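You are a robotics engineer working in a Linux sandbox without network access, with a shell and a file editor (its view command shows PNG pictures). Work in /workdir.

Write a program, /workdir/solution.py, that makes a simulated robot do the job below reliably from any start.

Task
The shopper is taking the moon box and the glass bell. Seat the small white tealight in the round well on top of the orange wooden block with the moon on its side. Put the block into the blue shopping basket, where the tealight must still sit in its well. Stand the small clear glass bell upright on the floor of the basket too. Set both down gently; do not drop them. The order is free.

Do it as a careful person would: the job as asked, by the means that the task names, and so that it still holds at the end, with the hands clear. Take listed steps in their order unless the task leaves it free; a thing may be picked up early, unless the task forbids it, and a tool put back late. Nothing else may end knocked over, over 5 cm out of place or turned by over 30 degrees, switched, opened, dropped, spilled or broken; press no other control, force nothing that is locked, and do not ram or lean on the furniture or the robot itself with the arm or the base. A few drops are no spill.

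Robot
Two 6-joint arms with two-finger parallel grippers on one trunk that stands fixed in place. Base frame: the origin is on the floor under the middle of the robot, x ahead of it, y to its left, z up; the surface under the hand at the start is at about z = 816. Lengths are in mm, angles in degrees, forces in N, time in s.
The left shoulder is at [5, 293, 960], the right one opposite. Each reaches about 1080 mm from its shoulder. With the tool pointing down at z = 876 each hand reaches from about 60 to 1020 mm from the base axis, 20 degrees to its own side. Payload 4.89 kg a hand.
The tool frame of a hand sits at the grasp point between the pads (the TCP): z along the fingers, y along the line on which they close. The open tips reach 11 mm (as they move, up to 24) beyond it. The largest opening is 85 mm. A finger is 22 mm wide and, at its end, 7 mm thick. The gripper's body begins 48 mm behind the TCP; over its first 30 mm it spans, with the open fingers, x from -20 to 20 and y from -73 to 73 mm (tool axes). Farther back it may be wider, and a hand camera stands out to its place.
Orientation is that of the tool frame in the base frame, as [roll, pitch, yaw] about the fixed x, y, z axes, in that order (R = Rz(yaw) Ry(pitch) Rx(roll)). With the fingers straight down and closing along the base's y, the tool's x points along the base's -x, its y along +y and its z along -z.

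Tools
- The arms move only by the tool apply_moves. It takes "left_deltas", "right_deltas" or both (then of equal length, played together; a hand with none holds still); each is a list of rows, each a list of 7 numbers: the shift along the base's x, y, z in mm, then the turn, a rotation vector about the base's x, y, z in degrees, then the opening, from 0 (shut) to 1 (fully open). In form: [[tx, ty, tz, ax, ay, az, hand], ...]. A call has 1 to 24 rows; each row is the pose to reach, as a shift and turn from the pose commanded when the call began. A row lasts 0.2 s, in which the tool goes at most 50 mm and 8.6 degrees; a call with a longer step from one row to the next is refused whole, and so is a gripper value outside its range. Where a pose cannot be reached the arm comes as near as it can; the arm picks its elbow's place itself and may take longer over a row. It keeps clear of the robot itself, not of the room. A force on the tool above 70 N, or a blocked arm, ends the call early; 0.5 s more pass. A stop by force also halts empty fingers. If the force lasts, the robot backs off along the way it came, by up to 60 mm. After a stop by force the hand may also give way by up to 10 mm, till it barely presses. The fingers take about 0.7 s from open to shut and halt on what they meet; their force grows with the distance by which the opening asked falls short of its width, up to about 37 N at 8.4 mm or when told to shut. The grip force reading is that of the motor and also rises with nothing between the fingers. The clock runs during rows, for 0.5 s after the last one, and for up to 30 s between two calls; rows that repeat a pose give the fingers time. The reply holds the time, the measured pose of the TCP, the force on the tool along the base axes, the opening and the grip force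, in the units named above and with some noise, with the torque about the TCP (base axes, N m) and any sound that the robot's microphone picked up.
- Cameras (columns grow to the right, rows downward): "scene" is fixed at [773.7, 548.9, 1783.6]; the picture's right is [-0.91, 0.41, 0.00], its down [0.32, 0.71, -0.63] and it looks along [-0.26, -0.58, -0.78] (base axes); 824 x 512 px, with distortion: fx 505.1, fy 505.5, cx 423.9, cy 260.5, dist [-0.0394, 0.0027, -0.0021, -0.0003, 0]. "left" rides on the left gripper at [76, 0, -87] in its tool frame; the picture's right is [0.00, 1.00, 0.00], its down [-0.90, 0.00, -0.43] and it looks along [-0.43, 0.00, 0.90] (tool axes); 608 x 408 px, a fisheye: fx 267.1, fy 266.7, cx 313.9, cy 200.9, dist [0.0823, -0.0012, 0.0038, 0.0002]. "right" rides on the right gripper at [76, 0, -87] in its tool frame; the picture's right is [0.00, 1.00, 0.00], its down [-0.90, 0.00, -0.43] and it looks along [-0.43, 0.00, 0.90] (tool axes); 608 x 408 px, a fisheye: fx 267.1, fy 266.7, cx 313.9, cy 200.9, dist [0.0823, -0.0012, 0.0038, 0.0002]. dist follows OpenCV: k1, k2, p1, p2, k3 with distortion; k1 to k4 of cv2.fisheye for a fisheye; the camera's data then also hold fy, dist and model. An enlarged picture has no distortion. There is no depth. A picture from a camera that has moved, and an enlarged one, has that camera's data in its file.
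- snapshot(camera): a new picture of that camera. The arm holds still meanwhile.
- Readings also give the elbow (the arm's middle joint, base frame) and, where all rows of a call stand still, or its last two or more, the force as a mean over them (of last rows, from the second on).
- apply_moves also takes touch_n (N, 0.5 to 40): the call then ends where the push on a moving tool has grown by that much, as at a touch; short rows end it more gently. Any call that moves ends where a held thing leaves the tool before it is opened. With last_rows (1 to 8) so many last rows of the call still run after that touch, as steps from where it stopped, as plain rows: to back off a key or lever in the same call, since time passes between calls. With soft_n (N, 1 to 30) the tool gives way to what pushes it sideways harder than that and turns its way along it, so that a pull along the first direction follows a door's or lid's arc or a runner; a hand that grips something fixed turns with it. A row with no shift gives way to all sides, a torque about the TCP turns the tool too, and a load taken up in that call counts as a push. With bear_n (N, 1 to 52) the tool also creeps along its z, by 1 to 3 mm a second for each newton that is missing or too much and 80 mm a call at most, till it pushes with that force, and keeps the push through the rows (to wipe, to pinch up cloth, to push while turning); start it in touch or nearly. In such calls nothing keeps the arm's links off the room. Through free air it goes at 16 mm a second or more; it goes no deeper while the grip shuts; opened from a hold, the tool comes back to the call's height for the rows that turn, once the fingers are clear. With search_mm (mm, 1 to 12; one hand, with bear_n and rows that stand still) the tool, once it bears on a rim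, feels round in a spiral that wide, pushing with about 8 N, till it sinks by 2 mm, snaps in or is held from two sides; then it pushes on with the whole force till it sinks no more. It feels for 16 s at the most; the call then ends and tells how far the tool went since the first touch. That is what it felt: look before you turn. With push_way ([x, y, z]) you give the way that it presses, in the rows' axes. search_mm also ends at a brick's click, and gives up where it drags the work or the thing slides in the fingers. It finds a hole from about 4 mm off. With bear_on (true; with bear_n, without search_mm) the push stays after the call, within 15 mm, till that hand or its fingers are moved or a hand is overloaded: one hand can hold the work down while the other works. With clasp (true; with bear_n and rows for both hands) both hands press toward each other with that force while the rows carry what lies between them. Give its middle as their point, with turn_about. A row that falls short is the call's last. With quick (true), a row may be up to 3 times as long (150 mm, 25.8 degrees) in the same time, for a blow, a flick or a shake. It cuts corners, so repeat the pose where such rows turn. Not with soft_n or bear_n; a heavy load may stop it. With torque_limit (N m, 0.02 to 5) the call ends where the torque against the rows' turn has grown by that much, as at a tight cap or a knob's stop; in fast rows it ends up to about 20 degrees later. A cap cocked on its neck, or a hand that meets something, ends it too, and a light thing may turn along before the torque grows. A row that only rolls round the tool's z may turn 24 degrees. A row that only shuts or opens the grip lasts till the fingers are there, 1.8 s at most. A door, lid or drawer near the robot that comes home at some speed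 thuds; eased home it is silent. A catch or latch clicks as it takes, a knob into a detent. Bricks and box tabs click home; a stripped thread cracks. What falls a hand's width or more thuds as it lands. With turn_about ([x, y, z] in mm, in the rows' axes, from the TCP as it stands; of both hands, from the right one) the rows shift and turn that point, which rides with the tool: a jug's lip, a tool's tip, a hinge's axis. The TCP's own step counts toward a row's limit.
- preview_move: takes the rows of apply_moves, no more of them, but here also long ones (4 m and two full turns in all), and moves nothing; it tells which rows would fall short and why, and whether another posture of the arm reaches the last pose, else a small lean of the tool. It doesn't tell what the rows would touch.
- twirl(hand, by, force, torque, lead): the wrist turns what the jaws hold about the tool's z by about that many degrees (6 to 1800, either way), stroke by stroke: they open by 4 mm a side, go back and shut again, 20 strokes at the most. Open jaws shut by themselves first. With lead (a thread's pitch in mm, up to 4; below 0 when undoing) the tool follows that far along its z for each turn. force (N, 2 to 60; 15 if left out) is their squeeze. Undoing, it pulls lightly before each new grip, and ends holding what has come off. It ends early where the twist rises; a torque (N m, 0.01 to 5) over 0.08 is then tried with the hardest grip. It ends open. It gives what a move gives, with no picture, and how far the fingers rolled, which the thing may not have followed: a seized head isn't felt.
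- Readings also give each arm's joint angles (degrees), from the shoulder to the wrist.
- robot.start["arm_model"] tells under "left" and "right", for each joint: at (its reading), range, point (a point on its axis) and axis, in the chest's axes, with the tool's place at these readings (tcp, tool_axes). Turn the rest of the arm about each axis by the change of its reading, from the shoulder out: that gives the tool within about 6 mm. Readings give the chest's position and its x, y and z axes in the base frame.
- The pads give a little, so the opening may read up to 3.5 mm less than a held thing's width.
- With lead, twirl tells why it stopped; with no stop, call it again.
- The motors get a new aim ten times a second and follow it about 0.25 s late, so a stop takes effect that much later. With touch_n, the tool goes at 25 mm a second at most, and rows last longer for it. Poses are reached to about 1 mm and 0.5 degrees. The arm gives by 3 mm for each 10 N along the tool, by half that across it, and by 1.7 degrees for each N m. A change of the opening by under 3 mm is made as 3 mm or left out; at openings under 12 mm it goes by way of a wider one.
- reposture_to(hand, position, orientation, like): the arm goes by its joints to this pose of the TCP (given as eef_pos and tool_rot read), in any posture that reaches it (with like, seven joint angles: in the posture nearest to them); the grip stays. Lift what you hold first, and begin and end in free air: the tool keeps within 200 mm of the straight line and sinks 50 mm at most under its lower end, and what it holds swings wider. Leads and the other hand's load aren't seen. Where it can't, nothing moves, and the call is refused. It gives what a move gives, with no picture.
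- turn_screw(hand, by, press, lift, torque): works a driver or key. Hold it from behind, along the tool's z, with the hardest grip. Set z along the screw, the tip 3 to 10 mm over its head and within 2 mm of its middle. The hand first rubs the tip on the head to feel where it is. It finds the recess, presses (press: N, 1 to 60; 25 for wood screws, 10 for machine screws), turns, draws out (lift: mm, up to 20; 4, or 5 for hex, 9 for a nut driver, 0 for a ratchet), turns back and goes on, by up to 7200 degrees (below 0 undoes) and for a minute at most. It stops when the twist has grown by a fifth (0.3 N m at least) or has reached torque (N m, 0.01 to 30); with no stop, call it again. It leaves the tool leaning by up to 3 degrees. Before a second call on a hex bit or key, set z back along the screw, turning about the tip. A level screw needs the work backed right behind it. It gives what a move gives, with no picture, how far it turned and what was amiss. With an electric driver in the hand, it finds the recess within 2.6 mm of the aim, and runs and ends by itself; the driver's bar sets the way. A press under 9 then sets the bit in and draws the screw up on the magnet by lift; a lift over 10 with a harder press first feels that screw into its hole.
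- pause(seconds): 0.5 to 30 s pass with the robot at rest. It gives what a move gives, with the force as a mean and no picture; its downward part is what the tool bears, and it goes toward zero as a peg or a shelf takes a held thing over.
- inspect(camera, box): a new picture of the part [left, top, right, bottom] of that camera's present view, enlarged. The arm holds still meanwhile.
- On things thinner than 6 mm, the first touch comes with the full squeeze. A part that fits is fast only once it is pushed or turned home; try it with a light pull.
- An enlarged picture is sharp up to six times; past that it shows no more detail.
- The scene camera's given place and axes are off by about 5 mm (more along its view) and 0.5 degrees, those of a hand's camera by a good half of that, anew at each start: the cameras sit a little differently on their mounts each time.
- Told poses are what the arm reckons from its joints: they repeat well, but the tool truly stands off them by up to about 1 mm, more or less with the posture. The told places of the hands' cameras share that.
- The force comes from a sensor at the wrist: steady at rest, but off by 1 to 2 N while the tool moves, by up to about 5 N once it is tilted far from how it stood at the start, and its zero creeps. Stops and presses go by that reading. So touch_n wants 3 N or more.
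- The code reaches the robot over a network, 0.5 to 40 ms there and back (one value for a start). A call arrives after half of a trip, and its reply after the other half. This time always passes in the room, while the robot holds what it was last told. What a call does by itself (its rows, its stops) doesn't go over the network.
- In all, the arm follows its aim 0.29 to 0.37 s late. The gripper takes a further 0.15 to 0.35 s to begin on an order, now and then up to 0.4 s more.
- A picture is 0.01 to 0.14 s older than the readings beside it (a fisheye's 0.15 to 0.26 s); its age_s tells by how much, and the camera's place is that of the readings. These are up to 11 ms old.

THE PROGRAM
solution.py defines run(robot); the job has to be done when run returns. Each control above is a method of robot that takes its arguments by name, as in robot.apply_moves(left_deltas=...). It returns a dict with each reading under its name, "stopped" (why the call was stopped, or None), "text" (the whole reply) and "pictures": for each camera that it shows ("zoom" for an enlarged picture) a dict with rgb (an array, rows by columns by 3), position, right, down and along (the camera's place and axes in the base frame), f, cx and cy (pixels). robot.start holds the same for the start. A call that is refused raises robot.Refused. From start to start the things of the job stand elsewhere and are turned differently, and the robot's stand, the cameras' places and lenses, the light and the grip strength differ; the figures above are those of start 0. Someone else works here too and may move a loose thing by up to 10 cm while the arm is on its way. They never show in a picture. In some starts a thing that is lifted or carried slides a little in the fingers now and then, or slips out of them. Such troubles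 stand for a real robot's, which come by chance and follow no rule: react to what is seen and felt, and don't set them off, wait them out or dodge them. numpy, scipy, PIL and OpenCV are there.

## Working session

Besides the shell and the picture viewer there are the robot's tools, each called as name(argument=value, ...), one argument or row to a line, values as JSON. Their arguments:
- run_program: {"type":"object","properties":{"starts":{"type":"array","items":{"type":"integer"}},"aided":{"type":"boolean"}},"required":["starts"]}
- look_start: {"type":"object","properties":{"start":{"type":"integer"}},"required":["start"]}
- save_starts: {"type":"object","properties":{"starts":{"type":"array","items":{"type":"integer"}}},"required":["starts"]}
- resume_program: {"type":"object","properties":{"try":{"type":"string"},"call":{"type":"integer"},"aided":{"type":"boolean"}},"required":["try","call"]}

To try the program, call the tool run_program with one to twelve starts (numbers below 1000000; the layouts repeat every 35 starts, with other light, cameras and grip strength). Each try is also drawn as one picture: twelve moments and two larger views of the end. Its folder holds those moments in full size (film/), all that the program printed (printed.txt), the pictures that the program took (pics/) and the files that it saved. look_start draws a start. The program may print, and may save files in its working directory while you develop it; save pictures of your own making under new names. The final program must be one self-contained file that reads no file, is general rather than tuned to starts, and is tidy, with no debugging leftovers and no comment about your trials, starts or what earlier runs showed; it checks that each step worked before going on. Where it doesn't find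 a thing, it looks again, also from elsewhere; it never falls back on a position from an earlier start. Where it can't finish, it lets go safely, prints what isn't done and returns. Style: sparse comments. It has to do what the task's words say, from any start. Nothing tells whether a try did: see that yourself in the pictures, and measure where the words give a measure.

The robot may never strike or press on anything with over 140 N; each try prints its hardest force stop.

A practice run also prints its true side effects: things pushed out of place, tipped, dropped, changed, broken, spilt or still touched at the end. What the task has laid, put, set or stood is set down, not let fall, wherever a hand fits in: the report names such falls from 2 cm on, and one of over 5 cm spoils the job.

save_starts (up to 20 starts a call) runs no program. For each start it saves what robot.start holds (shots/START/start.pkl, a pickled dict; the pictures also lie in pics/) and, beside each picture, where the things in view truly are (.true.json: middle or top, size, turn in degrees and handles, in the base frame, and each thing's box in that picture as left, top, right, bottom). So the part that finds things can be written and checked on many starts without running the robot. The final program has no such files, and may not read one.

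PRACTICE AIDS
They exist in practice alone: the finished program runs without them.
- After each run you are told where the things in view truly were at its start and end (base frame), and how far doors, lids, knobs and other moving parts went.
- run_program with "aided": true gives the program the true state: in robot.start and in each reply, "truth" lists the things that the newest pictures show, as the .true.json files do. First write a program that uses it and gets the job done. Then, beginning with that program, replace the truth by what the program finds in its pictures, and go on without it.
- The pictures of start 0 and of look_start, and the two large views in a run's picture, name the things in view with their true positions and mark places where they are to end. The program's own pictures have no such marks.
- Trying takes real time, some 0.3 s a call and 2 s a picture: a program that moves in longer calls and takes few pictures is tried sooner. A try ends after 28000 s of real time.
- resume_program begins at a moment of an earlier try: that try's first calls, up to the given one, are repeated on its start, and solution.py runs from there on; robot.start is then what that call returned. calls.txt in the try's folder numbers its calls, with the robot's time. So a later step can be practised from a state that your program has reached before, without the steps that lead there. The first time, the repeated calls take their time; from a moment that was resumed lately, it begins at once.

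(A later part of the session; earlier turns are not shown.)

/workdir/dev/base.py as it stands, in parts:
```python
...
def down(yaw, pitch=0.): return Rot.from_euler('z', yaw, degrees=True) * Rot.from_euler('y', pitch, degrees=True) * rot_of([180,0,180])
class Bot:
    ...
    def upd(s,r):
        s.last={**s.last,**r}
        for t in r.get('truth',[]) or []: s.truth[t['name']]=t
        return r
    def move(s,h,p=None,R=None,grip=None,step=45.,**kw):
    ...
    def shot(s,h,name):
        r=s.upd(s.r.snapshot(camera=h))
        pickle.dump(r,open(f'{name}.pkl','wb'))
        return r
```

```bash
cd /workdir; cut -c1-420 runs/004_start0/printed.txt; ls runs/004_start0/pics/*.png; cat > dev/mont.py <<'E'
import sys,cv2,numpy as np
out=sys.argv[1]; nc=int(sys.argv[2]); W,H=608,408
ims=[]
for f in sys.argv[3:]:
    im=cv2.imread(f); s=min(W/im.shape[1],H/im.shape[0]); im=cv2.resize(im,None,fx=s,fy=s,interpolation=cv2.INTER_AREA) if s!=1 else im
    c=np.zeros((H,W,3),np.uint8); c[:im.shape[0],:im.shape[1]]=im[:H,:W]; cv2.putText(c,f.split('/')[-1][:-4],(5,20),0,0.6,(0,0,255),2); ims.append(c)
while len(ims)%nc: ims.append(ims[0]*0)
cv2.imwrite(out,np.vstack([np.hstack(ims[i:i+nc]) for i in range(0,len(ims),nc)]))
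E
python3 dev/mont.py dev/a.png 3 $(ls runs/004_start0/pics/*.png | grep -v 000_)
```

```text
taken
3.20 times; it has an f, cx and cy of its own
{'position': array([ 706.7,  178.6, 1086.1]), 'right': array([-4.e-04,  1.e+00, -1.e-04]), 'down': array([9.038e-01, 5.000e-04, 4.281e-01]), 'along': array([ 4.281e-01,  1.000e-04, -9.038e-01]), 'f': 855.4, 'cx': 317.8, 'cy': 341.8, 'age_s': 0.215} (608, 608, 3)
STOP stopped in row 13 (left hand): the force on the tool changed by as much as was asked; the commanded pose now lies on the row's line, as far along as the tool got
1.0 85.2 [649.9, 120.1, 827.3] [0.1, 0.0, 1.1] stopped in row 13 (left hand): the force on the tool changed by as much as was asked; the commanded pose now lies on the row's line, as far along as the tool got
    [649.9, 120.1, 827.3] [0.1, -0.4, 0.4]
STOP stopped in row 11 (left hand): the force on the tool changed by as much as was asked; the commanded pose now lies on the row's line, as far along as the tool got
0.8 68.3 [650.2, 119.9, 833.2] [0.5, 0.0, 0.7] stopped in row 11 (left hand): the force on the tool changed by as much as was asked; the commanded pose now lies on the row's line, as far along as the tool got
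    [650.2, 119.9, 833.3] [0.2, 0.1, 0.2]
STOP stopped in row 10 (left hand): the force on the tool changed by as much as was asked; the commanded pose now lies on the row's line, as far along as the tool got
0.6 51.2 [650.4, 119.7, 837.5] [0.6, 0.6, 0.5] stopped in row 10 (left hand): the force on the tool changed by as much as was asked; the commanded pose now lies on the row's line, as far along as the tool got
    [650.4, 119.8, 837.5] [0.6, 0.7, -0.2]
STOP stopped in row 9 (left hand): the force on the tool changed by as much as was asked; the commanded pose now lies on the row's line, as far along as the tool got
0.45 38.4 [650.1, 119.7, 839.4] [-0.3, -0.3, 0.6] stopped in row 9 (left hand): the force on the tool changed by as much as was asked; the commanded pose now lies on the row's line, as far along as the tool got
    [650.1, 119.7, 839.4] [-0.3, -0.1, -0.2]
STOP stopped in row 9 (left hand): the force on the tool changed by as much as was asked; the commanded pose now lies on the row's line, as far along as the tool got
0.3 25.2 [649.9, 120.5, 840.5] [0.9, 0.3, 0.2] stopped in row 9 (left hand): the force on the tool changed by as much as was asked; the commanded pose now lies on the row's line, as far along as the tool got
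    [649.9, 120.4, 840.5] [0.4, 0.4, -0.1]
STOP stopped in row 9 (left hand): the force on the tool changed by as much as was asked; the commanded pose now lies on the row's line, as far along as the tool got
0.15 12.4 [649.6, 119.3, 840.7] [0.5, 0.4, 0.1] stopped in row 9 (left hand): the force on the tool changed by as much as was asked; the commanded pose now lies on the row's line, as far along as the tool got
    [649.6, 119.3, 840.8] [0.2, 0.6, -0.7]
STOP stopped in row 9 (left hand): the force on the tool changed by as much as was asked; the commanded pose now lies on the row's line, as far along as the tool got
0.0 0.0 [650.3, 120.0, 840.2] [0.6, 0.0, 0.4] stopped in row 9 (left hand): the force on the tool changed by as much as was asked; the commanded pose now lies on the row's line, as far along as the tool got
    [650.2, 120.0, 840.2] [0.8, 0.0, 0.5]
[950, 300, 850] {'stopped': None, 'text': 'every row is in reach', 'every row is in reach': '', 'truth': [{'name': 'tealight', 'centre': [560.0, 151.0, 824.0], 'size': [38.0, 38.0, 16.0], 'yaw': -87.0, 'tilt': 0, 'foot_top_z': [816.0, 832.0]}, {'name': 'moon box candle well', 'top': [783.0, 179.0, 864.0], 'size': [45.0, 45.0], 'yaw': -138.0}, {'name': 'moon box', 'centre': [783.0, 179.0, 855.0], 'size': [80.0, 80.0, 
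[1000, 300, 850] {'stopped': None, 'text': 'left hand would fall short: row 1 (row 1: joint 3 at its end (1 is at the shoulder); short by 43.0 mm and 0.0 degrees; no clear posture reaches the last pose from here; it does with the tool turned by [0.0, -30.0, 0.0] degrees about the base axes)', 'left hand would fall short': 'row 1 (row 1: joint 3 at its end (1 is at the shoulder); short by 43.0 mm and 0.0 degrees; no c
[655, -321, 900] {'stopped': None, 'text': 'left hand would fall short: row 1 (row 1: joint 3 at its end (1 is at the shoulder); short by 60.0 mm and 0.0 degrees; no clear posture reaches the last pose from here; it does with the tool turned by [-21.0, -21.0, 0.0] degrees about the base axes)', 'left hand would fall short': 'row 1 (row 1: joint 3 at its end (1 is at the shoulder); short by 60.0 mm and 0.0 degrees; no
[655, -321, 1200] {'stopped': None, 'text': 'left hand would fall short: row 1 (row 1: joint 3 at its end (1 is at the shoulder); short by 189.0 mm and 0.0 degrees; no clear posture reaches the last pose from here)', 'left hand would fall short': 'row 1 (row 1: joint 3 at its end (1 is at the shoulder); short by 189.0 mm and 0.0 degrees; no clear posture reaches the last pose from here)', 'truth': [{'name': 'tealight
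runs/004_start0/pics/000_left.png
runs/004_start0/pics/000_right.png
runs/004_start0/pics/000_scene.png
runs/004_start0/pics/002_left.png
runs/004_start0/pics/003_zoom.png
runs/004_start0/pics/006_left.png
runs/004_start0/pics/009_left.png
runs/004_start0/pics/012_left.png
runs/004_start0/pics/014_left.png
runs/004_start0/pics/015_zoom.png
runs/004_start0/pics/018_left.png
runs/004_start0/pics/019_zoom.png
```

View /workdir/dev/a.png

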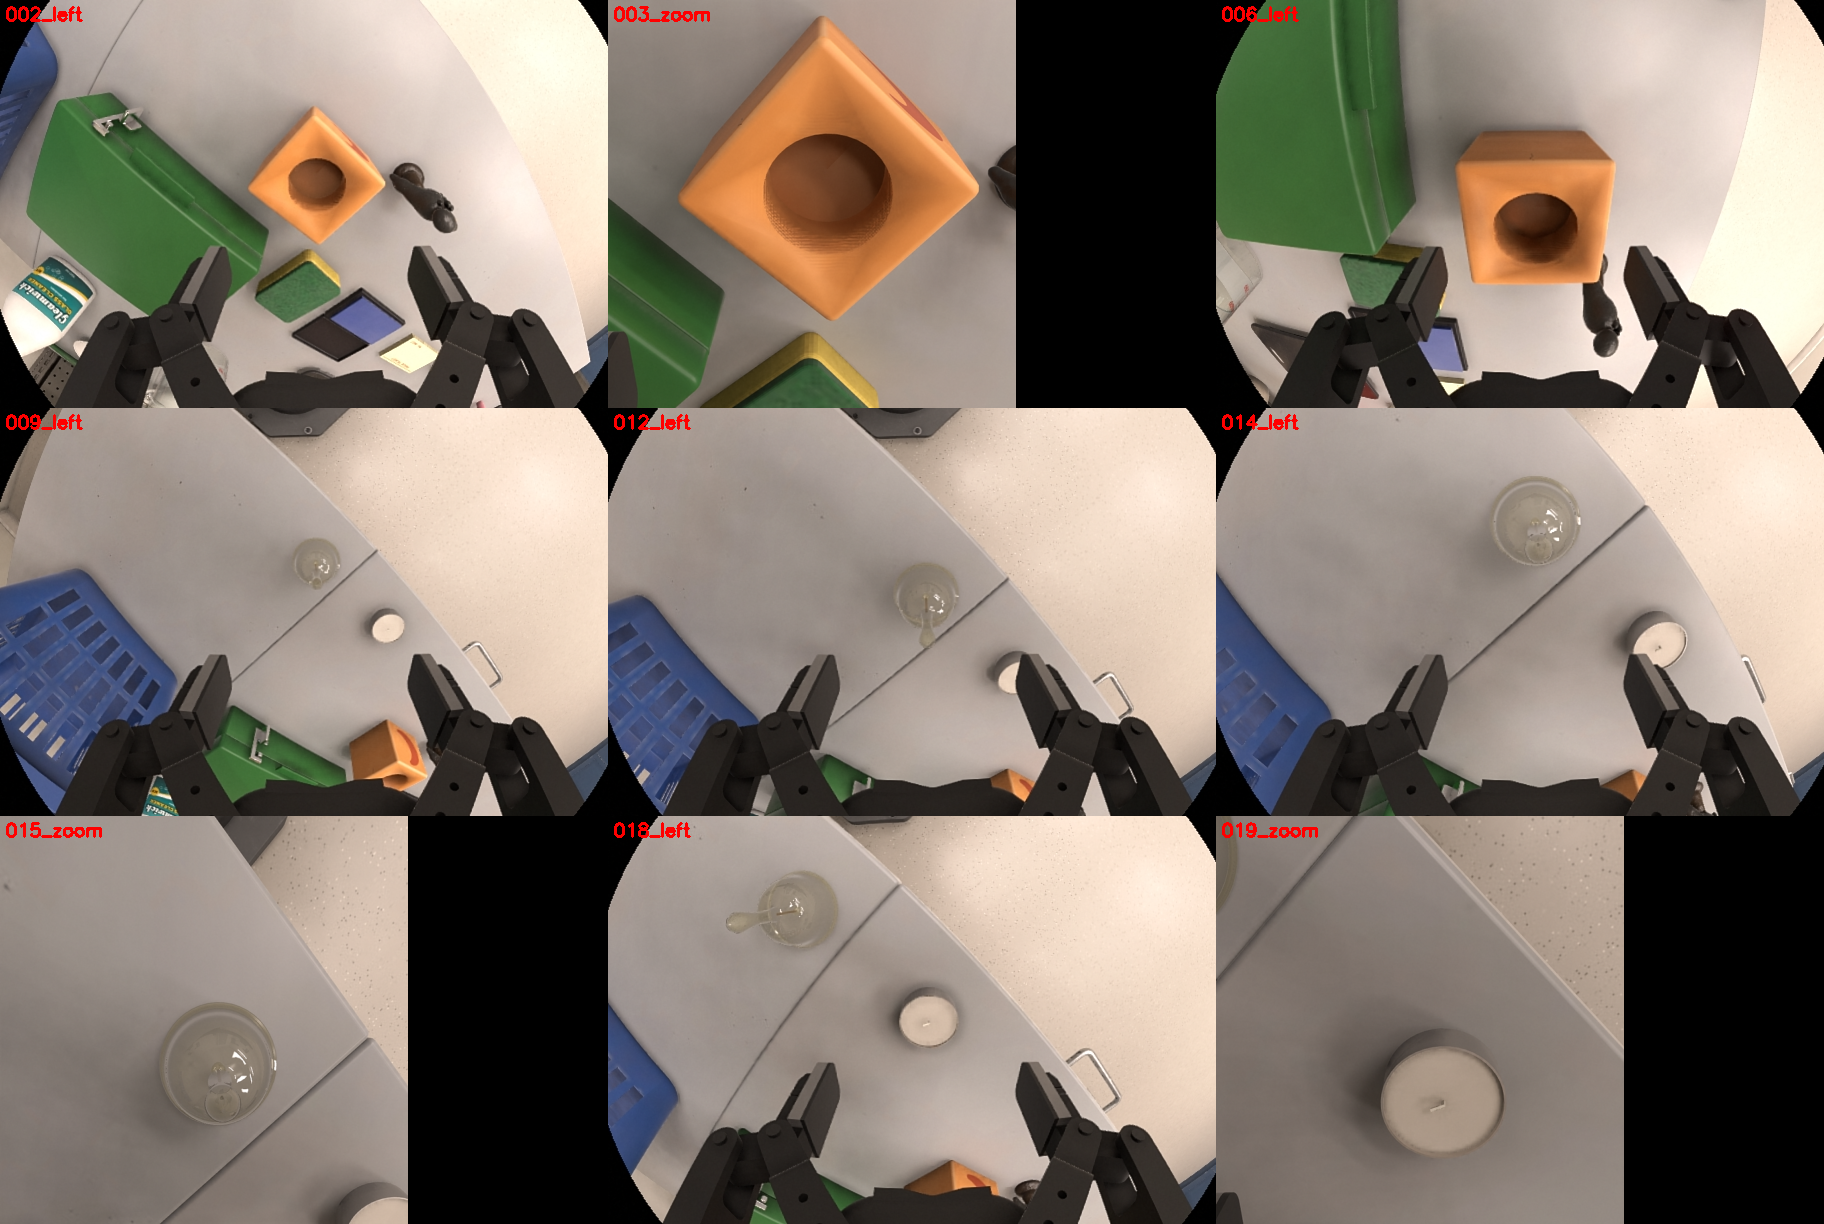

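```bash
cd /workdir; cat dev/base.py > solution.py; cat >> solution.py <<'E'
def zoom(b,cam,p,half,name):
    r=b.r.snapshot(camera=cam); c=r['pictures'][cam]
    q=np.array([c['right'],c['down'],c['along']])@(np.array(p,float)-c['position'])
    if c.get('model')=='fisheye':
        th=np.arctan2(np.hypot(q[0],q[1]),q[2]); k=c['dist']; td=th*(1+k[0]*th**2+k[1]*th**4)
        u=c['cx']+c['f']*td*q[0]/np.hypot(q[0],q[1]); v=c['cy']+c['f']*td*q[1]/np.hypot(q[0],q[1])
    else: u=c['cx']+c['f']*q[0]/q[2]; v=c['cy']+c['f']*q[1]/q[2]
    h=half*c['f']/np.linalg.norm(q)
    r=b.r.inspect(camera=cam,box=[int(u-h),int(v-h),int(u+h),int(v+h)])
    pickle.dump(r,open(name+'.pkl','wb'))
def run(robot):
    b=Bot(robot)
    T=b.truth
    tl=np.array(T['tealight']['centre']); bx=np.array(T['moon box']['centre']); bl=np.array(T['glass bell']['centre'])
    # right camera looks level at the bell
    b.move('left',[560,300,1000],down(0))
    b.move('right',[bl[0]-100,bl[1]-130,1100],down(50))
    b.move('right',[bl[0]-30,bl[1]-40,900],down(50,-40))
    b.move('right',[bl[0]-45,bl[1]-60,865],down(50,-45))
    zoom(b,'right',bl,55,'bellside')
    b.move('right',[bl[0]-45,bl[1]-60,1000],down(50,-45))
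    b.move('right',[400,-150,1000],down(90,-75))
    b.move('left',[430,330,1000],down(0))
    zoom(b,'right',[400,330,1100],230,'hand0')
    b.move('left',[430,330,1000],down(90))
    zoom(b,'right',[400,330,1100],230,'hand1')
    b.move('right',[400,-190,1200],down(0))
    b.move('left',[bx[0],bx[1],1000],down(45))
    for yaw in [47,42,-43]:
        b.move('left',[bx[0],bx[1],930],down(yaw),grip=1)
        r=b.move('left',[bx[0],bx[1],885],down(yaw),step=10,touch_n=4)
        r=b.move('left',grip=0.0); print(yaw,r['left_finger_gap'],r['left_finger_force'],r['left_force'],r['left_ft_torque'],r['left_eef_pos'],r['time'])
        r=b.move('left',[bx[0],bx[1],900],step=10); r=b.upd(robot.pause(seconds=1));print(yaw,r['left_finger_gap'],r['left_finger_force'],r['left_force'],r['left_ft_torque'],r['left_eef_pos'])
        b.shot('left',f'held{yaw}'); print([t for t in b.last['truth'] if t['name']=='moon box'])
        r=b.move('left',[bx[0],bx[1],880],step=5,touch_n=4); print(r['left_eef_pos'],r['left_force'])
        b.move('left',grip=1)
        b.move('left',[bx[0],bx[1],930])
    b.move('left',[bx[0],bx[1],1000],down(0))
    b.move('left',[bl[0],bl[1],1000],down(0))
    for z in [908,903,898,893,888,883,878,870,860,850]:
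        b.move('left',[bl[0],bl[1],z],grip=0.8 if z<880 else 0.4)
        r=b.move('left',grip=0.0); print(z,r['left_finger_gap'],r['left_finger_force'],r['left_force'],r['left_eef_pos'],r['stopped'])
        b.move('left',grip=0.8 if z<885 else 0.4)
    b.move('left',[bl[0],bl[1],1000]); b.shot('left','end')
E
```

```text
(no output)
```

run_program(
  starts=[0],
  aided=true,
)

```text
start 0: the program ran to its end; ended at 106 s after 77 calls; force stops 0; side effects: none; picture: runs/005_start0/film.png
truly, at the start (base frame, mm): tealight middle [560.0, 151.0, 824.0], turned -87.0 degrees; moon box candle well top [783.0, 179.0, 864.0], turned -138.0 degrees; moon box middle [783.0, 179.0, 855.0], turned -133.0 degrees; shopping basket middle [655.0, -321.0, 931.0], turned 121.0 degrees; glass bell middle [487.0, 70.0, 852.0], turned -42.0 degrees; basket top [655.0, -321.0, 820.0], turned 121.0 degrees; shopping basket right handle middle [571.0, -183.0, 1050.0], turned to 90.0 degrees (shut 90.0, open -12.0)
truly, at the end (base frame, mm): tealight middle [560.0, 151.0, 824.0], turned -87.0 degrees; moon box candle well top [784.0, 179.0, 864.0], turned -138.0 degrees; moon box middle [784.0, 179.0, 855.0], turned -133.0 degrees; shopping basket middle [674.0, -355.0, 931.0], turned 128.0 degrees; glass bell middle [488.0, 70.0, 852.0], turned -42.0 degrees; basket top [674.0, -355.0, 820.0], turned 128.0 degrees; shopping basket right handle middle [574.0, -228.0, 1050.0], turned to 90.0 degrees (shut 90.0, open -12.0); cash box catch middle [726.0, -7.0, 854.0], turned to 0.0 degrees (shut 0.0, open 90.0); cash box lid middle [840.0, -20.0, 888.0], turned to -0.0 degrees (shut 0.0, open 100.0); cash box middle [843.0, -22.0, 842.0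], turned -135.0 degrees; crow figurine middle [807.0, 283.0, 861.0], turned -135.0 degrees
truly, parts that move: shopping basket right handle turns from 90 (shut) to -12 (open) degrees: 90 at the start, 90 to 90 on the way, 90 at the end; cash box catch turns from 0 (shut) to 90 (open) degrees: 0 at the start, 0 to 0 on the way, 0 at the end; cloth drawer slides from 0 (shut) to 340 (open) mm: 0 at the start, 0 to 0 on the way, 0 at the end; cash box lid turns from 0 (shut) to 100 (open) degrees: -0 at the start, -0 to -0 on the way, -0 at the end; ink pad lid turns from 0 (shut) to 180 (open) degrees: 180 at the start, 180 to 180 on the way, 180 at the end
47 80.1 37.2 [-0.4, 0.2, 0.6] [-0.05, -0.08, 0.03] [783.2, 178.8, 885.2] 26.3
47 80.1 36.7 [0.1, -0.1, -2.8] [0.02, 0.02, 0.01] [782.3, 179.3, 899.3]
[{'name': 'moon box', 'centre': [782.0, 179.0, 869.0], 'size': [80.0, 80.0, 78.0], 'yaw': -133.0, 'tilt': 0, 'foot_top_z': [830.0, 908.0]}]
STOP stopped in row 4 (left hand): the force on the tool changed by as much as was asked; the commanded pose now lies on the row's line, as far along as the tool got
[783.2, 179.0, 885.2] [0.3, 0.4, -2.5]
42 82.5 36.6 [0.0, -0.1, 2.3] [0.0, -0.01, 0.04] [783.4, 179.0, 885.4] 38.0
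42 82.5 36.3 [0.0, 0.3, -2.9] [-0.06, -0.01, 0.0] [783.3, 179.1, 899.7]
[{'name': 'moon box', 'centre': [783.0, 179.0, 869.0], 'size': [80.0, 80.0, 78.0], 'yaw': -133.0, 'tilt': 0, 'foot_top_z': [830.0, 908.0]}]
STOP stopped in row 4 (left hand): the force on the tool changed by as much as was asked; the commanded pose now lies on the row's line, as far along as the tool got
[782.5, 178.3, 885.6] [0.1, 0.1, -2.0]
-43 80.1 36.6 [-0.2, 0.1, -0.2] [-0.02, -0.05, 0.02] [782.7, 178.8, 885.6] 51.8
-43 80.1 36.6 [0.6, 0.1, -2.6] [-0.01, 0.08, 0.02] [783.2, 178.7, 899.5]
[{'name': 'moon box', 'centre': [783.0, 179.0, 869.0], 'size': [80.0, 80.0, 78.0], 'yaw': -133.0, 'tilt': 0, 'foot_top_z': [830.0, 908.0]}]
STOP stopped in row 4 (left hand): the force on the tool changed by as much as was asked; the commanded pose now lies on the row's line, as far along as the tool got
[783.5, 178.5, 885.5] [-0.2, 0.3, -1.8]
908 8.0 36.5 [0.9, -0.5, -0.3] [487.0, 70.4, 908.7] None
903 8.0 36.7 [0.7, -0.2, -0.6] [486.6, 69.4, 902.6] None
898 8.0 36.8 [0.5, -0.3, -0.6] [487.1, 70.3, 898.3] None
893 8.0 36.6 [0.4, 0.1, -0.2] [487.2, 70.2, 893.0] None
888 8.0 36.9 [0.3, -0.3, -0.1] [486.8, 69.2, 887.9] None
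883 8.0 36.8 [0.7, 0.3, -0.3] [486.9, 69.8, 882.8] None
878 8.0 36.2 [0.7, 0.3, 0.2] [486.9, 69.7, 877.7] None
870 8.0 36.8 [0.8, -0.7, 9.7] [488.2, 69.9, 874.7] None
860 39.3 37.5 [1.3, -0.6, -0.2] [485.8, 70.1, 855.8] None
850 42.0 37.0 [0.3, 0.3, -0.4] [487.5, 70.0, 849.7] None
```

```bash
cd /workdir; ls runs/005_start0/pics/*.png; python3 dev/mont.py dev/a.png 3 $(ls runs/005_start0/pics/*.png | grep -v 000_ | head -9)
```

```text
runs/005_start0/pics/000_left.png
runs/005_start0/pics/000_right.png
runs/005_start0/pics/000_scene.png
runs/005_start0/pics/006_right.png
runs/005_start0/pics/007_zoom.png
runs/005_start0/pics/012_right.png
runs/005_start0/pics/013_zoom.png
runs/005_start0/pics/015_right.png
runs/005_start0/pics/016_zoom.png
runs/005_start0/pics/026_left.png
runs/005_start0/pics/037_left.png
runs/005_start0/pics/049_left.png
runs/005_start0/pics/095_left.png
```

View /workdir/dev/a.png

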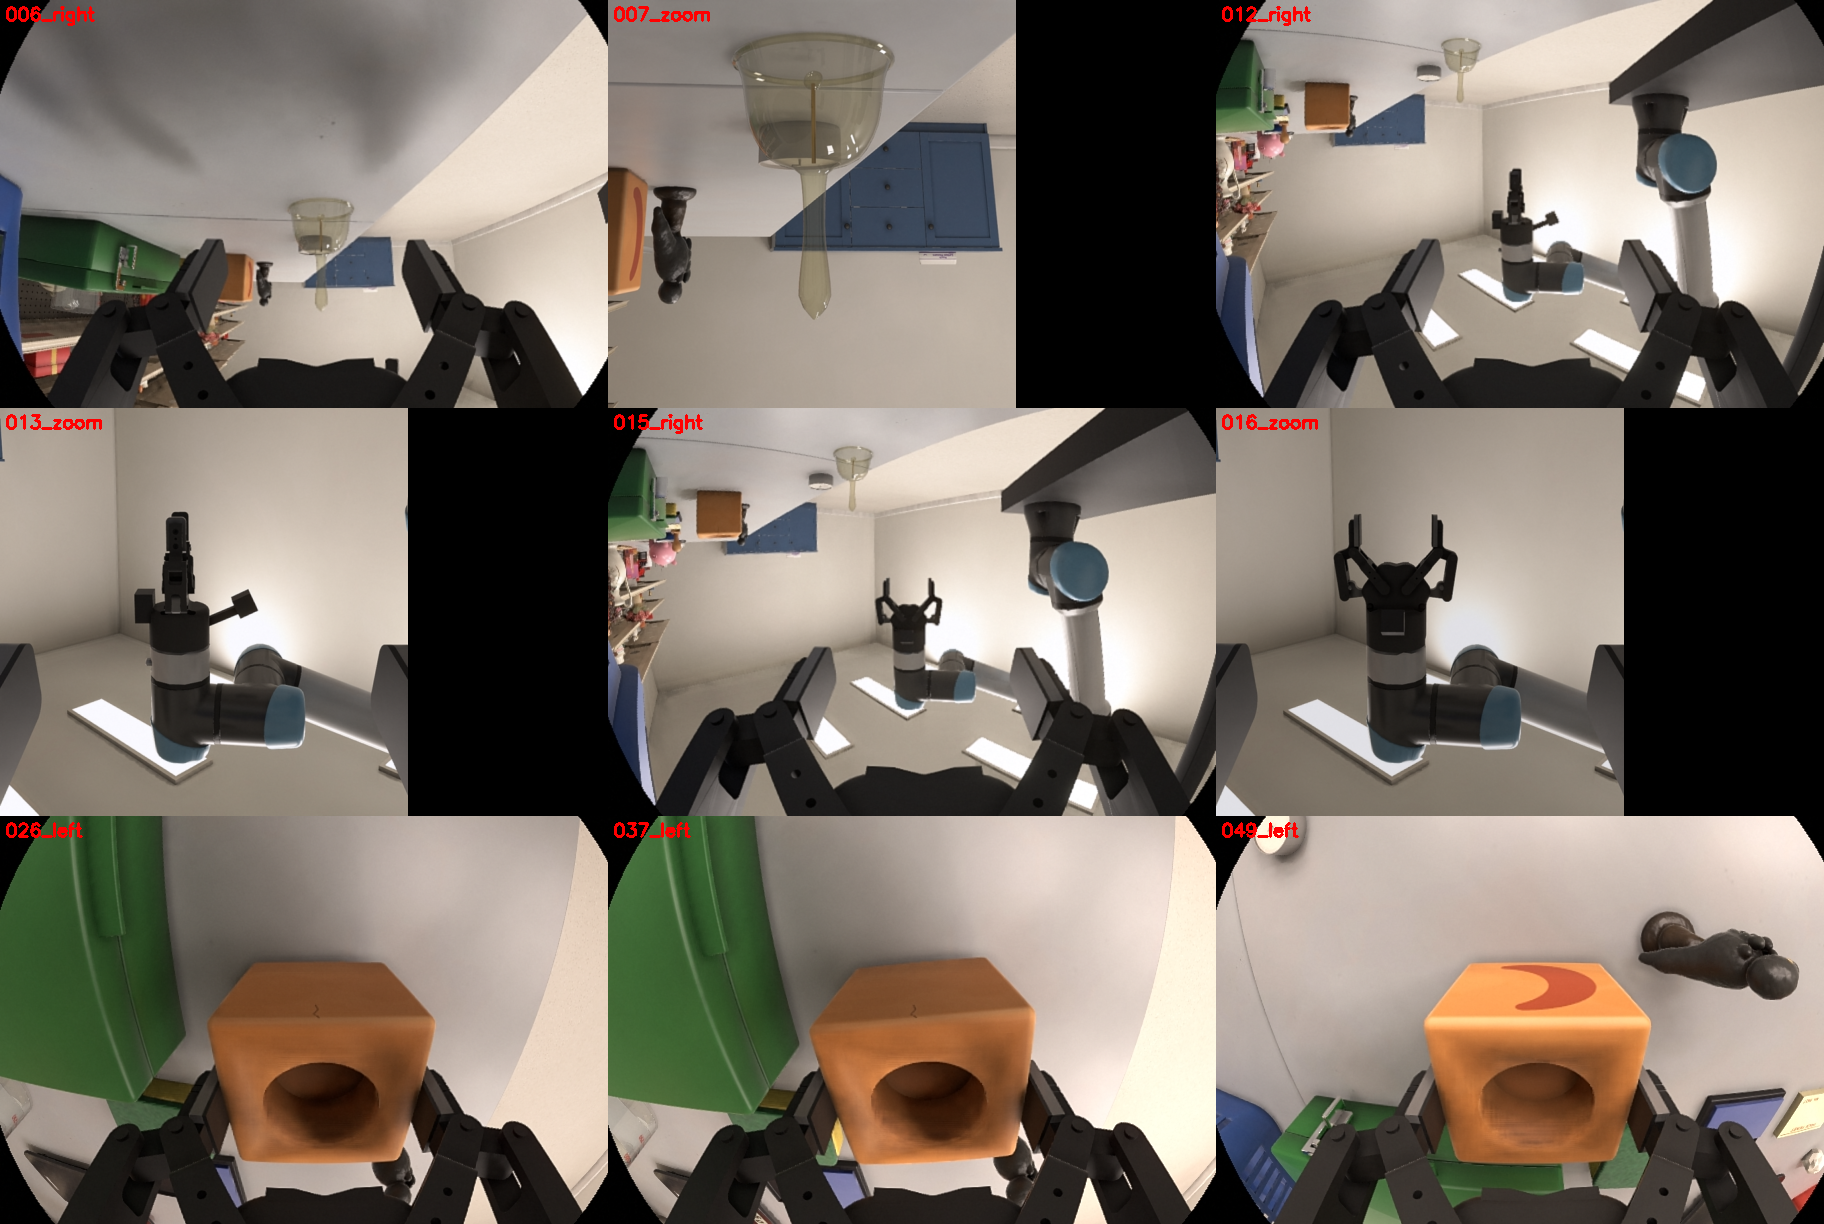

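View /workdir/runs/005_start0/film.png

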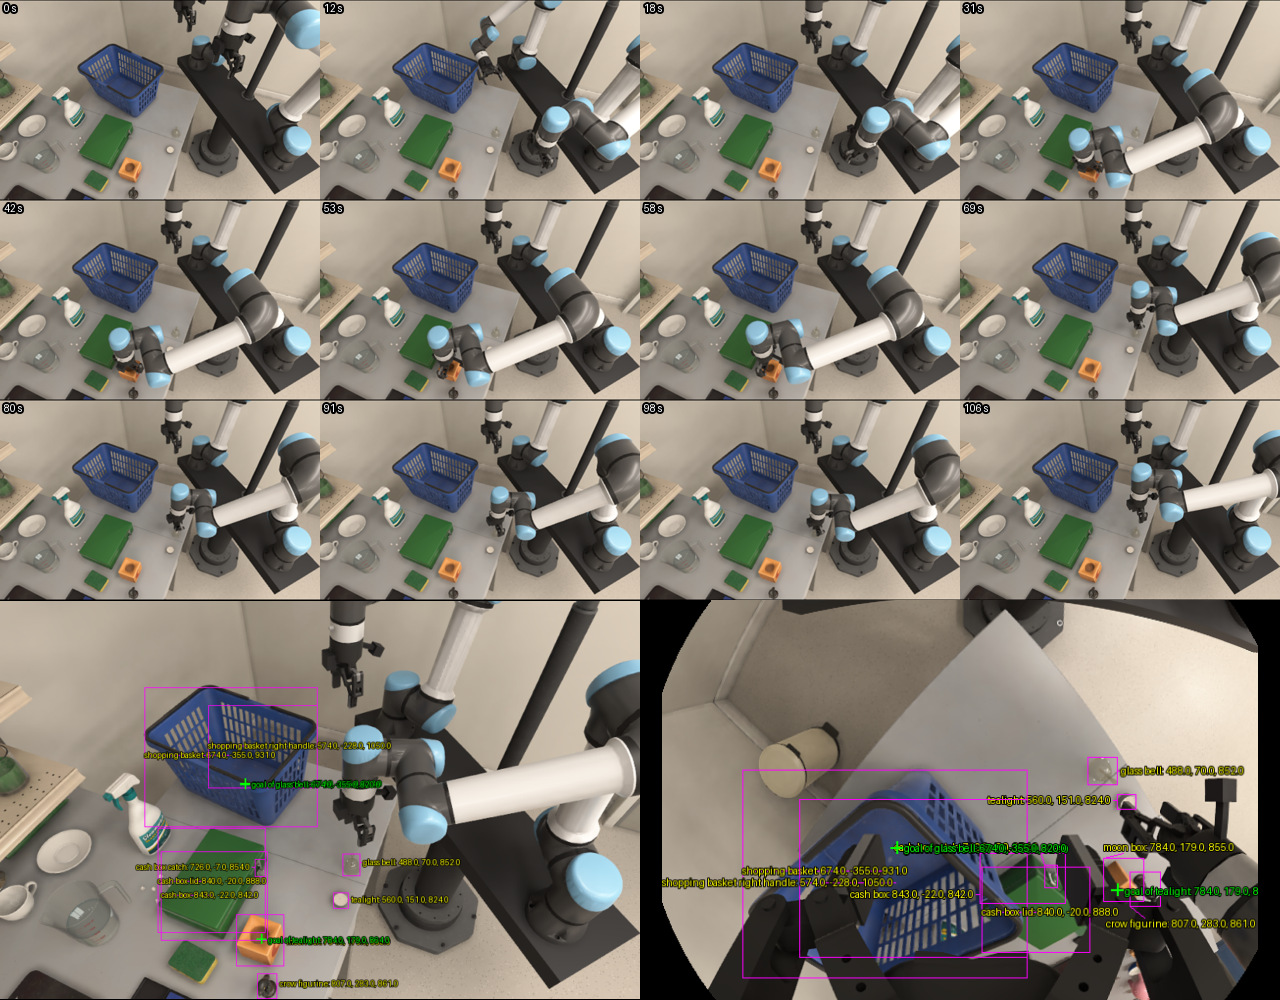

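```bash
cd /workdir; cat > dev/geo.py <<'E'
import pickle,json,os,numpy as np
for s in range(35):
    d=pickle.load(open(f'shots/{s}/start.pkl','rb'))
    T={}
    for c in ['left','right','scene']:
        for t in json.load(open(f'shots/{s}/pics/000_{c}.true.json'))['things']: T[t['name']]=t
    K=T['shopping basket']; a=np.radians(K['yaw']); R=np.array([[np.cos(a),np.sin(a)],[-np.sin(a),np.cos(a)]])
    def rim(p):
        q=np.abs(R@(np.array(p[:2])-K['centre'][:2]))-[215,150]; return np.linalg.norm(np.maximum(q,0))+min(q.max(),0)
    L=np.array(d['arm_model']['left']['point'][0][:2]); Rr=np.array(d['arm_model']['right']['point'][0][:2])
    P={k:np.array(T[n]['centre'][:2]) for k,n in dict(T='tealight',B='moon box',G='glass bell',K='shopping basket').items()}
    print(s,L,Rr,d['chest position'],' '.join(f"{k}:L{np.linalg.norm(p-L):.0f} R{np.linalg.norm(p-Rr):.0f} rim{rim(p):.0f}" for k,p in P.items()), 'TB %.0f BG %.0f'%(np.linalg.norm(P['T']-P['B']),np.linalg.norm(P['G']-P['B'])), np.round(d['left_eef_pos']),np.round(d['right_eef_pos']), d['left_tool_rot'])
E
python3 dev/geo.py | sed 's/\[ 60. 420.\] \[  60. -420.\]//' | cut -c1-230; python3 - <<'E'
import pickle,numpy as np
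from scipy.spatial.transform import Rotation as Rot
for s in range(0,12):
    d=pickle.load(open(f'/workdir/shots/{s}/start.pkl','rb'))
    for h in ['left','right'][:1+(s<2)]:
        c=d['pictures'][h]; R=Rot.from_euler('xyz',d[h+'_tool_rot'],degrees=True).as_matrix()
        print(s,h,(R.T@(c['position']-d[h+'_eef_pos'])).round(1),(R.T@c['along']).round(3),(R.T@c['right']).round(3),c['f'],c['cx'],c['cy'],c['rgb'].shape,c['model'],d['pictures']['scene']['rgb'].shape,d['pictures']['scene']['model'])
E
```

```text
0  [0.0, -0.2, 959.9] T:L568 R759 rim239 B:L762 R939 rim263 G:L552 R650 rim207 K:L950 R603 rim-150 TB 225 BG 315 [ 360.  144. 1314.] [ 338. -191. 1302.] [180.0, 0.0, 180.0]
1  [0.1, 0.0, 960.1] T:L755 R809 rim103 B:L608 R721 rim131 G:L601 R496 rim93 K:L913 R599 rim-150 TB 153 BG 225 [ 384.   54. 1237.] [ 383. -279. 1308.] [-179.9, 0.0, -180.0]
2  [-0.0, 0.0, 959.9] T:L709 R888 rim258 B:L707 R769 rim129 G:L594 R540 rim127 K:L939 R592 rim-150 TB 129 BG 243 [ 378.   85. 1307.] [ 494. -265. 1237.] [179.9, 0.0, -180.0]
3  [0.1, -0.1, 960.2] T:L893 R1145 rim496 B:L817 R985 rim332 G:L564 R583 rim119 K:L906 R587 rim-150 TB 164 BG 424 [ 425.  208. 1279.] [ 364. -134. 1286.] [180.0, 0.1, -180.0]
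4  [0.1, 0.0, 960.0] T:L778 R884 rim191 B:L629 R830 rim235 G:L523 R648 rim235 K:L955 R611 rim-150 TB 149 BG 197 [ 438.  183. 1237.] [ 490. -273. 1237.] [180.0, 0.0, 180.0]
5  [0.2, 0.1, 960.1] T:L839 R1199 rim505 B:L691 R893 rim209 G:L477 R652 rim271 K:L965 R693 rim-150 TB 309 BG 292 [ 427.  209. 1275.] [ 432. -196. 1237.] [-179.9, 0.1, -179.9]
6  [0.1, -0.0, 960.0] T:L721 R892 rim257 B:L668 R771 rim164 G:L594 R651 rim170 K:L981 R633 rim-150 TB 121 BG 130 [ 380.   79. 1236.] [ 383. -279. 1325.] [-180.0, 0.0, 180.0]
7  [-0.0, -0.1, 960.0] T:L765 R975 rim322 B:L602 R739 rim221 G:L802 R837 rim142 K:L1026 R698 rim-150 TB 247 BG 201 [ 379.   82. 1300.] [ 393. -265. 1288.] [-179.9, 0.0, -179.9]
8  [-0.0, 0.1, 959.9] T:L694 R904 rim312 B:L716 R726 rim121 G:L751 R488 rim84 K:L1037 R683 rim-150 TB 204 BG 255 [ 378.   88. 1308.] [ 319. -221. 1357.] [-179.9, 0.1, 180.0]
9  [0.2, 0.1, 960.0] T:L740 R1161 rim462 B:L607 R825 rim166 G:L538 R867 rim264 K:L927 R690 rim-150 TB 340 BG 98 [ 432.  196. 1237.] [ 451. -147. 1236.] [-180.0, 0.1, 179.9]
10  [-0.0, -0.0, 960.1] T:L698 R954 rim336 B:L618 R825 rim283 G:L672 R683 rim150 K:L1001 R650 rim-150 TB 131 BG 173 [ 373.  108. 1313.] [ 326. -210. 1346.] [-180.0, 0.0, 180.0]
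11  [0.0, -0.1, 960.0] T:L853 R1202 rim590 B:L730 R916 rim301 G:L599 R699 rim165 K:L992 R687 rim-150 TB 293 BG 225 [ 362.  139. 1286.] [ 347. -173. 1335.] [-180.0, 0.0, -180.0]
12  [0.0, 0.0, 960.1] T:L803 R921 rim157 B:L650 R972 rim316 G:L559 R652 rim206 K:L977 R715 rim-150 TB 217 BG 321 [ 452.  143. 1236.] [ 366. -131. 1294.] [180.0, 0.0, -180.0]
13  [0.0, 0.1, 960.0] T:L704 R1044 rim454 B:L781 R677 rim91 G:L761 R810 rim153 K:L1028 R671 rim-150 TB 456 BG 154 [ 384.   59. 1238.] [ 474. -299. 1265.] [-179.9, 0.1, -179.9]
14  [0.2, 0.3, 959.9] T:L900 R1146 rim462 B:L811 R993 rim336 G:L686 R798 rim273 K:L1076 R700 rim-150 TB 153 BG 198 [ 432.  197. 1237.] [ 354. -158. 1338.] [180.0, 0.0, 180.0]
15  [0.0, -0.2, 959.8] T:L808 R1005 rim284 B:L655 R926 rim298 G:L571 R608 rim207 K:L991 R688 rim-150 TB 153 BG 318 [ 360.  143. 1331.] [ 442. -174. 1237.] [-180.0, 0.0, -180.0]
16  [-0.1, -0.1, 960.0] T:L680 R946 rim329 B:L574 R787 rim291 G:L654 R720 rim173 K:L983 R646 rim-150 TB 165 BG 121 [ 372.  113. 1309.] [ 359. -147. 1279.] [180.0, 0.0, -179.9]
17  [0.0, -0.1, 959.9] T:L628 R933 rim336 B:L657 R757 rim132 G:L611 R593 rim80 K:L908 R566 rim-150 TB 205 BG 165 [ 361.  144. 1285.] [ 432. -194. 1237.] [-180.0, 0.2, 179.9]
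18  [0.1, 0.2, 960.0] T:L892 R1231 rim570 B:L727 R896 rim237 G:L624 R671 rim138 K:L999 R702 rim-150 TB 339 BG 227 [ 359.  621. 1281.] [ 356. -153. 1286.] [-179.8, -0.1, -179.5]
19  [0.1, -0.0, 960.0] T:L826 R1192 rim523 B:L740 R900 rim209 G:L711 R668 rim54 K:L977 R674 rim-150 TB 314 BG 240 [ 364.  135. 1319.] [ 356. -154. 1308.] [-179.8, 0.0, 179.9]
20  [0.2, -0.2, 960.1] T:L679 R837 rim288 B:L566 R670 rim268 G:L673 R486 rim164 K:L1049 R651 rim-150 TB 182 BG 214 [ 387.   27. 1237.] [ 326. -211. 1336.] [179.9, -0.1, 180.0]
21  [0.0, -0.0, 960.1] T:L713 R1073 rim433 B:L605 R882 rim288 G:L607 R502 rim162 K:L977 R674 rim-150 TB 191 BG 384 [ 444.  165. 1236.] [ 502. -249. 1236.] [180.0, 0.0, 180.0]
22  [-0.0, -0.1, 959.9] T:L886 R1213 rim458 B:L752 R987 rim254 G:L682 R584 rim64 K:L971 R699 rim-150 TB 227 BG 411 [ 364.  134. 1259.] [ 430. -199. 1237.] [-180.0, 0.0, -180.0]
23  [-0.0, -0.0, 960.0] T:L875 R1093 rim409 B:L587 R799 rim285 G:L601 R547 rim177 K:L994 R631 rim-150 TB 336 BG 256 [ 377.   93. 1237.] [ 409. -241. 1272.] [180.0, 0.0, 180.0]
24  [-0.1, -0.0, 960.1] T:L630 R816 rim274 B:L674 R720 rim161 G:L775 R401 rim69 K:L1031 R665 rim-150 TB 123 BG 353 [ 383.   65. 1269.] [ 466. -312. 1264.] [180.0, 0.0, -180.0]
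25  [-0.0, 0.2, 960.0] T:L707 R751 rim80 B:L567 R762 rim221 G:L640 R483 rim93 K:L950 R628 rim-150 TB 149 BG 292 [ 382.   66. 1287.] [ 424. -213. 1283.] [-179.9, 0.0, -180.0]
26  [0.1, -0.0, 960.1] T:L779 R1143 rim521 B:L772 R990 rim337 G:L634 R760 rim184 K:L1018 R717 rim-150 TB 190 BG 234 [ 341.  184. 1320.] [ 369. -119. 1258.] [-180.0, -0.2, -180.0]
27  [0.1, 0.1, 960.0] T:L795 R1004 rim336 B:L778 R811 rim126 G:L581 R528 rim143 K:L938 R635 rim-150 TB 216 BG 319 [ 370.  118. 1280.] [ 344. -180. 1315.] [-180.0, 0.0, -180.0]
28  [0.1, 0.1, 960.0] T:L703 R974 rim422 B:L637 R756 rim208 G:L783 R792 rim188 K:L955 R587 rim-150 TB 220 BG 147 [ 381.   75. 1283.] [ 332. -201. 1310.] [180.0, 0.0, -180.0]
29  [0.0, -0.1, 959.8] T:L822 R1191 rim441 B:L618 R856 rim195 G:L597 R701 rim150 K:L950 R720 rim-150 TB 335 BG 157 [ 431.  197. 1237.] [ 434. -192. 1259.] [-180.0, 0.0, 179.8]
30  [-0.1, -0.0, 960.1] T:L736 R1047 rim414 B:L559 R759 rim231 G:L610 R861 rim276 K:L964 R632 rim-150 TB 293 BG 104 [ 363.  138. 1323.] [ 340. -188. 1322.] [180.0, 0.0, 180.0]
31  [-0.1, -0.0, 959.9] T:L679 R1051 rim382 B:L655 R845 rim158 G:L581 R620 rim121 K:L923 R676 rim-150 TB 225 BG 226 [ 495.  263. 1237.] [ 446. -163. 1237.] [-180.0, 0.0, 179.9]
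32  [-0.1, 0.0, 960.2] T:L508 R752 rim234 B:L687 R620 rim128 G:L664 R470 rim256 K:L984 R812 rim-150 TB 240 BG 150 [ 450.  149. 1238.] [ 321. -219. 1344.] [-180.0, 0.2, 180.0]
33  [-0.0, 0.0, 960.0] T:L863 R989 rim293 B:L647 R861 rim310 G:L666 R410 rim156 K:L1036 R667 rim-150 TB 217 BG 457 [ 378.   86. 1294.] [ 340. -188. 1318.] [-180.0, 0.0, 180.0]
34  [0.1, 0.0, 960.1] T:L774 R1003 rim267 B:L715 R796 rim82 G:L568 R742 rim213 K:L977 R715 rim-150 TB 212 BG 147 [ 429.  201. 1236.] [ 352. -164. 1328.] [-180.0, 0.0, 180.0]
0 left [ 76.7  -0.4 -85.9] [-0.43  -0.     0.903] [0.    1.    0.001] 267.1 313.9 200.9 (408, 608, 3) fisheye (512, 824, 3) radial
0 right [ 76.3  -0.6 -86.9] [-0.43   0.     0.903] [0.002 1.    0.   ] 267.1 313.9 200.9 (408, 608, 3) fisheye (512, 824, 3) radial
1 left [ 77.3   0.4 -85.6] [-0.431  0.001  0.902] [ 0.     1.    -0.001] 267.1 313.9 200.9 (408, 608, 3) fisheye (512, 824, 3) radial
1 right [ 77.1   0.2 -86.7] [-0.43   0.001  0.903] [-0.     1.    -0.001] 267.1 313.9 200.9 (408, 608, 3) fisheye (512, 824, 3) radial
2 left [ 76.    1.3 -86.2] [-0.429 -0.     0.903] [-0.  1.  0.] 267.1 313.9 200.9 (408, 608, 3) fisheye (512, 824, 3) radial
3 left [ 75.6   0.4 -86.1] [-0.431  0.001  0.902] [0.002 1.    0.   ] 267.1 313.9 200.9 (408, 608, 3) fisheye (512, 824, 3) radial
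4 left [ 77.1   0.9 -85.8] [-0.43   0.     0.903] [-0.001  1.    -0.001] 267.1 313.9 200.9 (408, 608, 3) fisheye (512, 824, 3) radial
5 left [ 77.1   0.4 -85.7] [-0.431 -0.001  0.902] [-0.001  1.     0.   ] 267.1 313.9 200.9 (408, 608, 3) fisheye (512, 824, 3) radial
6 left [ 76.3   0.8 -85.9] [-0.43  -0.001  0.903] [-0.     1.     0.001] 267.1 313.9 200.9 (408, 608, 3) fisheye (512, 824, 3) radial
7 left [ 76.4  -0.9 -85.9] [-0.431  0.001  0.902] [-0.     1.    -0.001] 267.1 313.9 200.9 (408, 608, 3) fisheye (512, 824, 3) radial
8 left [ 76.2   0.6 -86.1] [-0.43   0.001  0.903] [-0.001  1.    -0.002] 267.1 313.9 200.9 (408, 608, 3) fisheye (512, 824, 3) radial
9 left [ 77.2   0.5 -85.9] [-0.431 -0.001  0.902] [0.001 1.    0.002] 267.1 313.9 200.9 (408, 608, 3) fisheye (512, 824, 3) radial
10 left [ 77.    0.5 -85.7] [-0.43  -0.001  0.903] [0.001 1.    0.001] 267.1 313.9 200.9 (408, 608, 3) fisheye (512, 824, 3) radial
11 left [ 75.7   0.3 -86.1] [-0.428 -0.     0.904] [0.    1.    0.001] 267.1 313.9 200.9 (408, 608, 3) fisheye (512, 824, 3) radial
```

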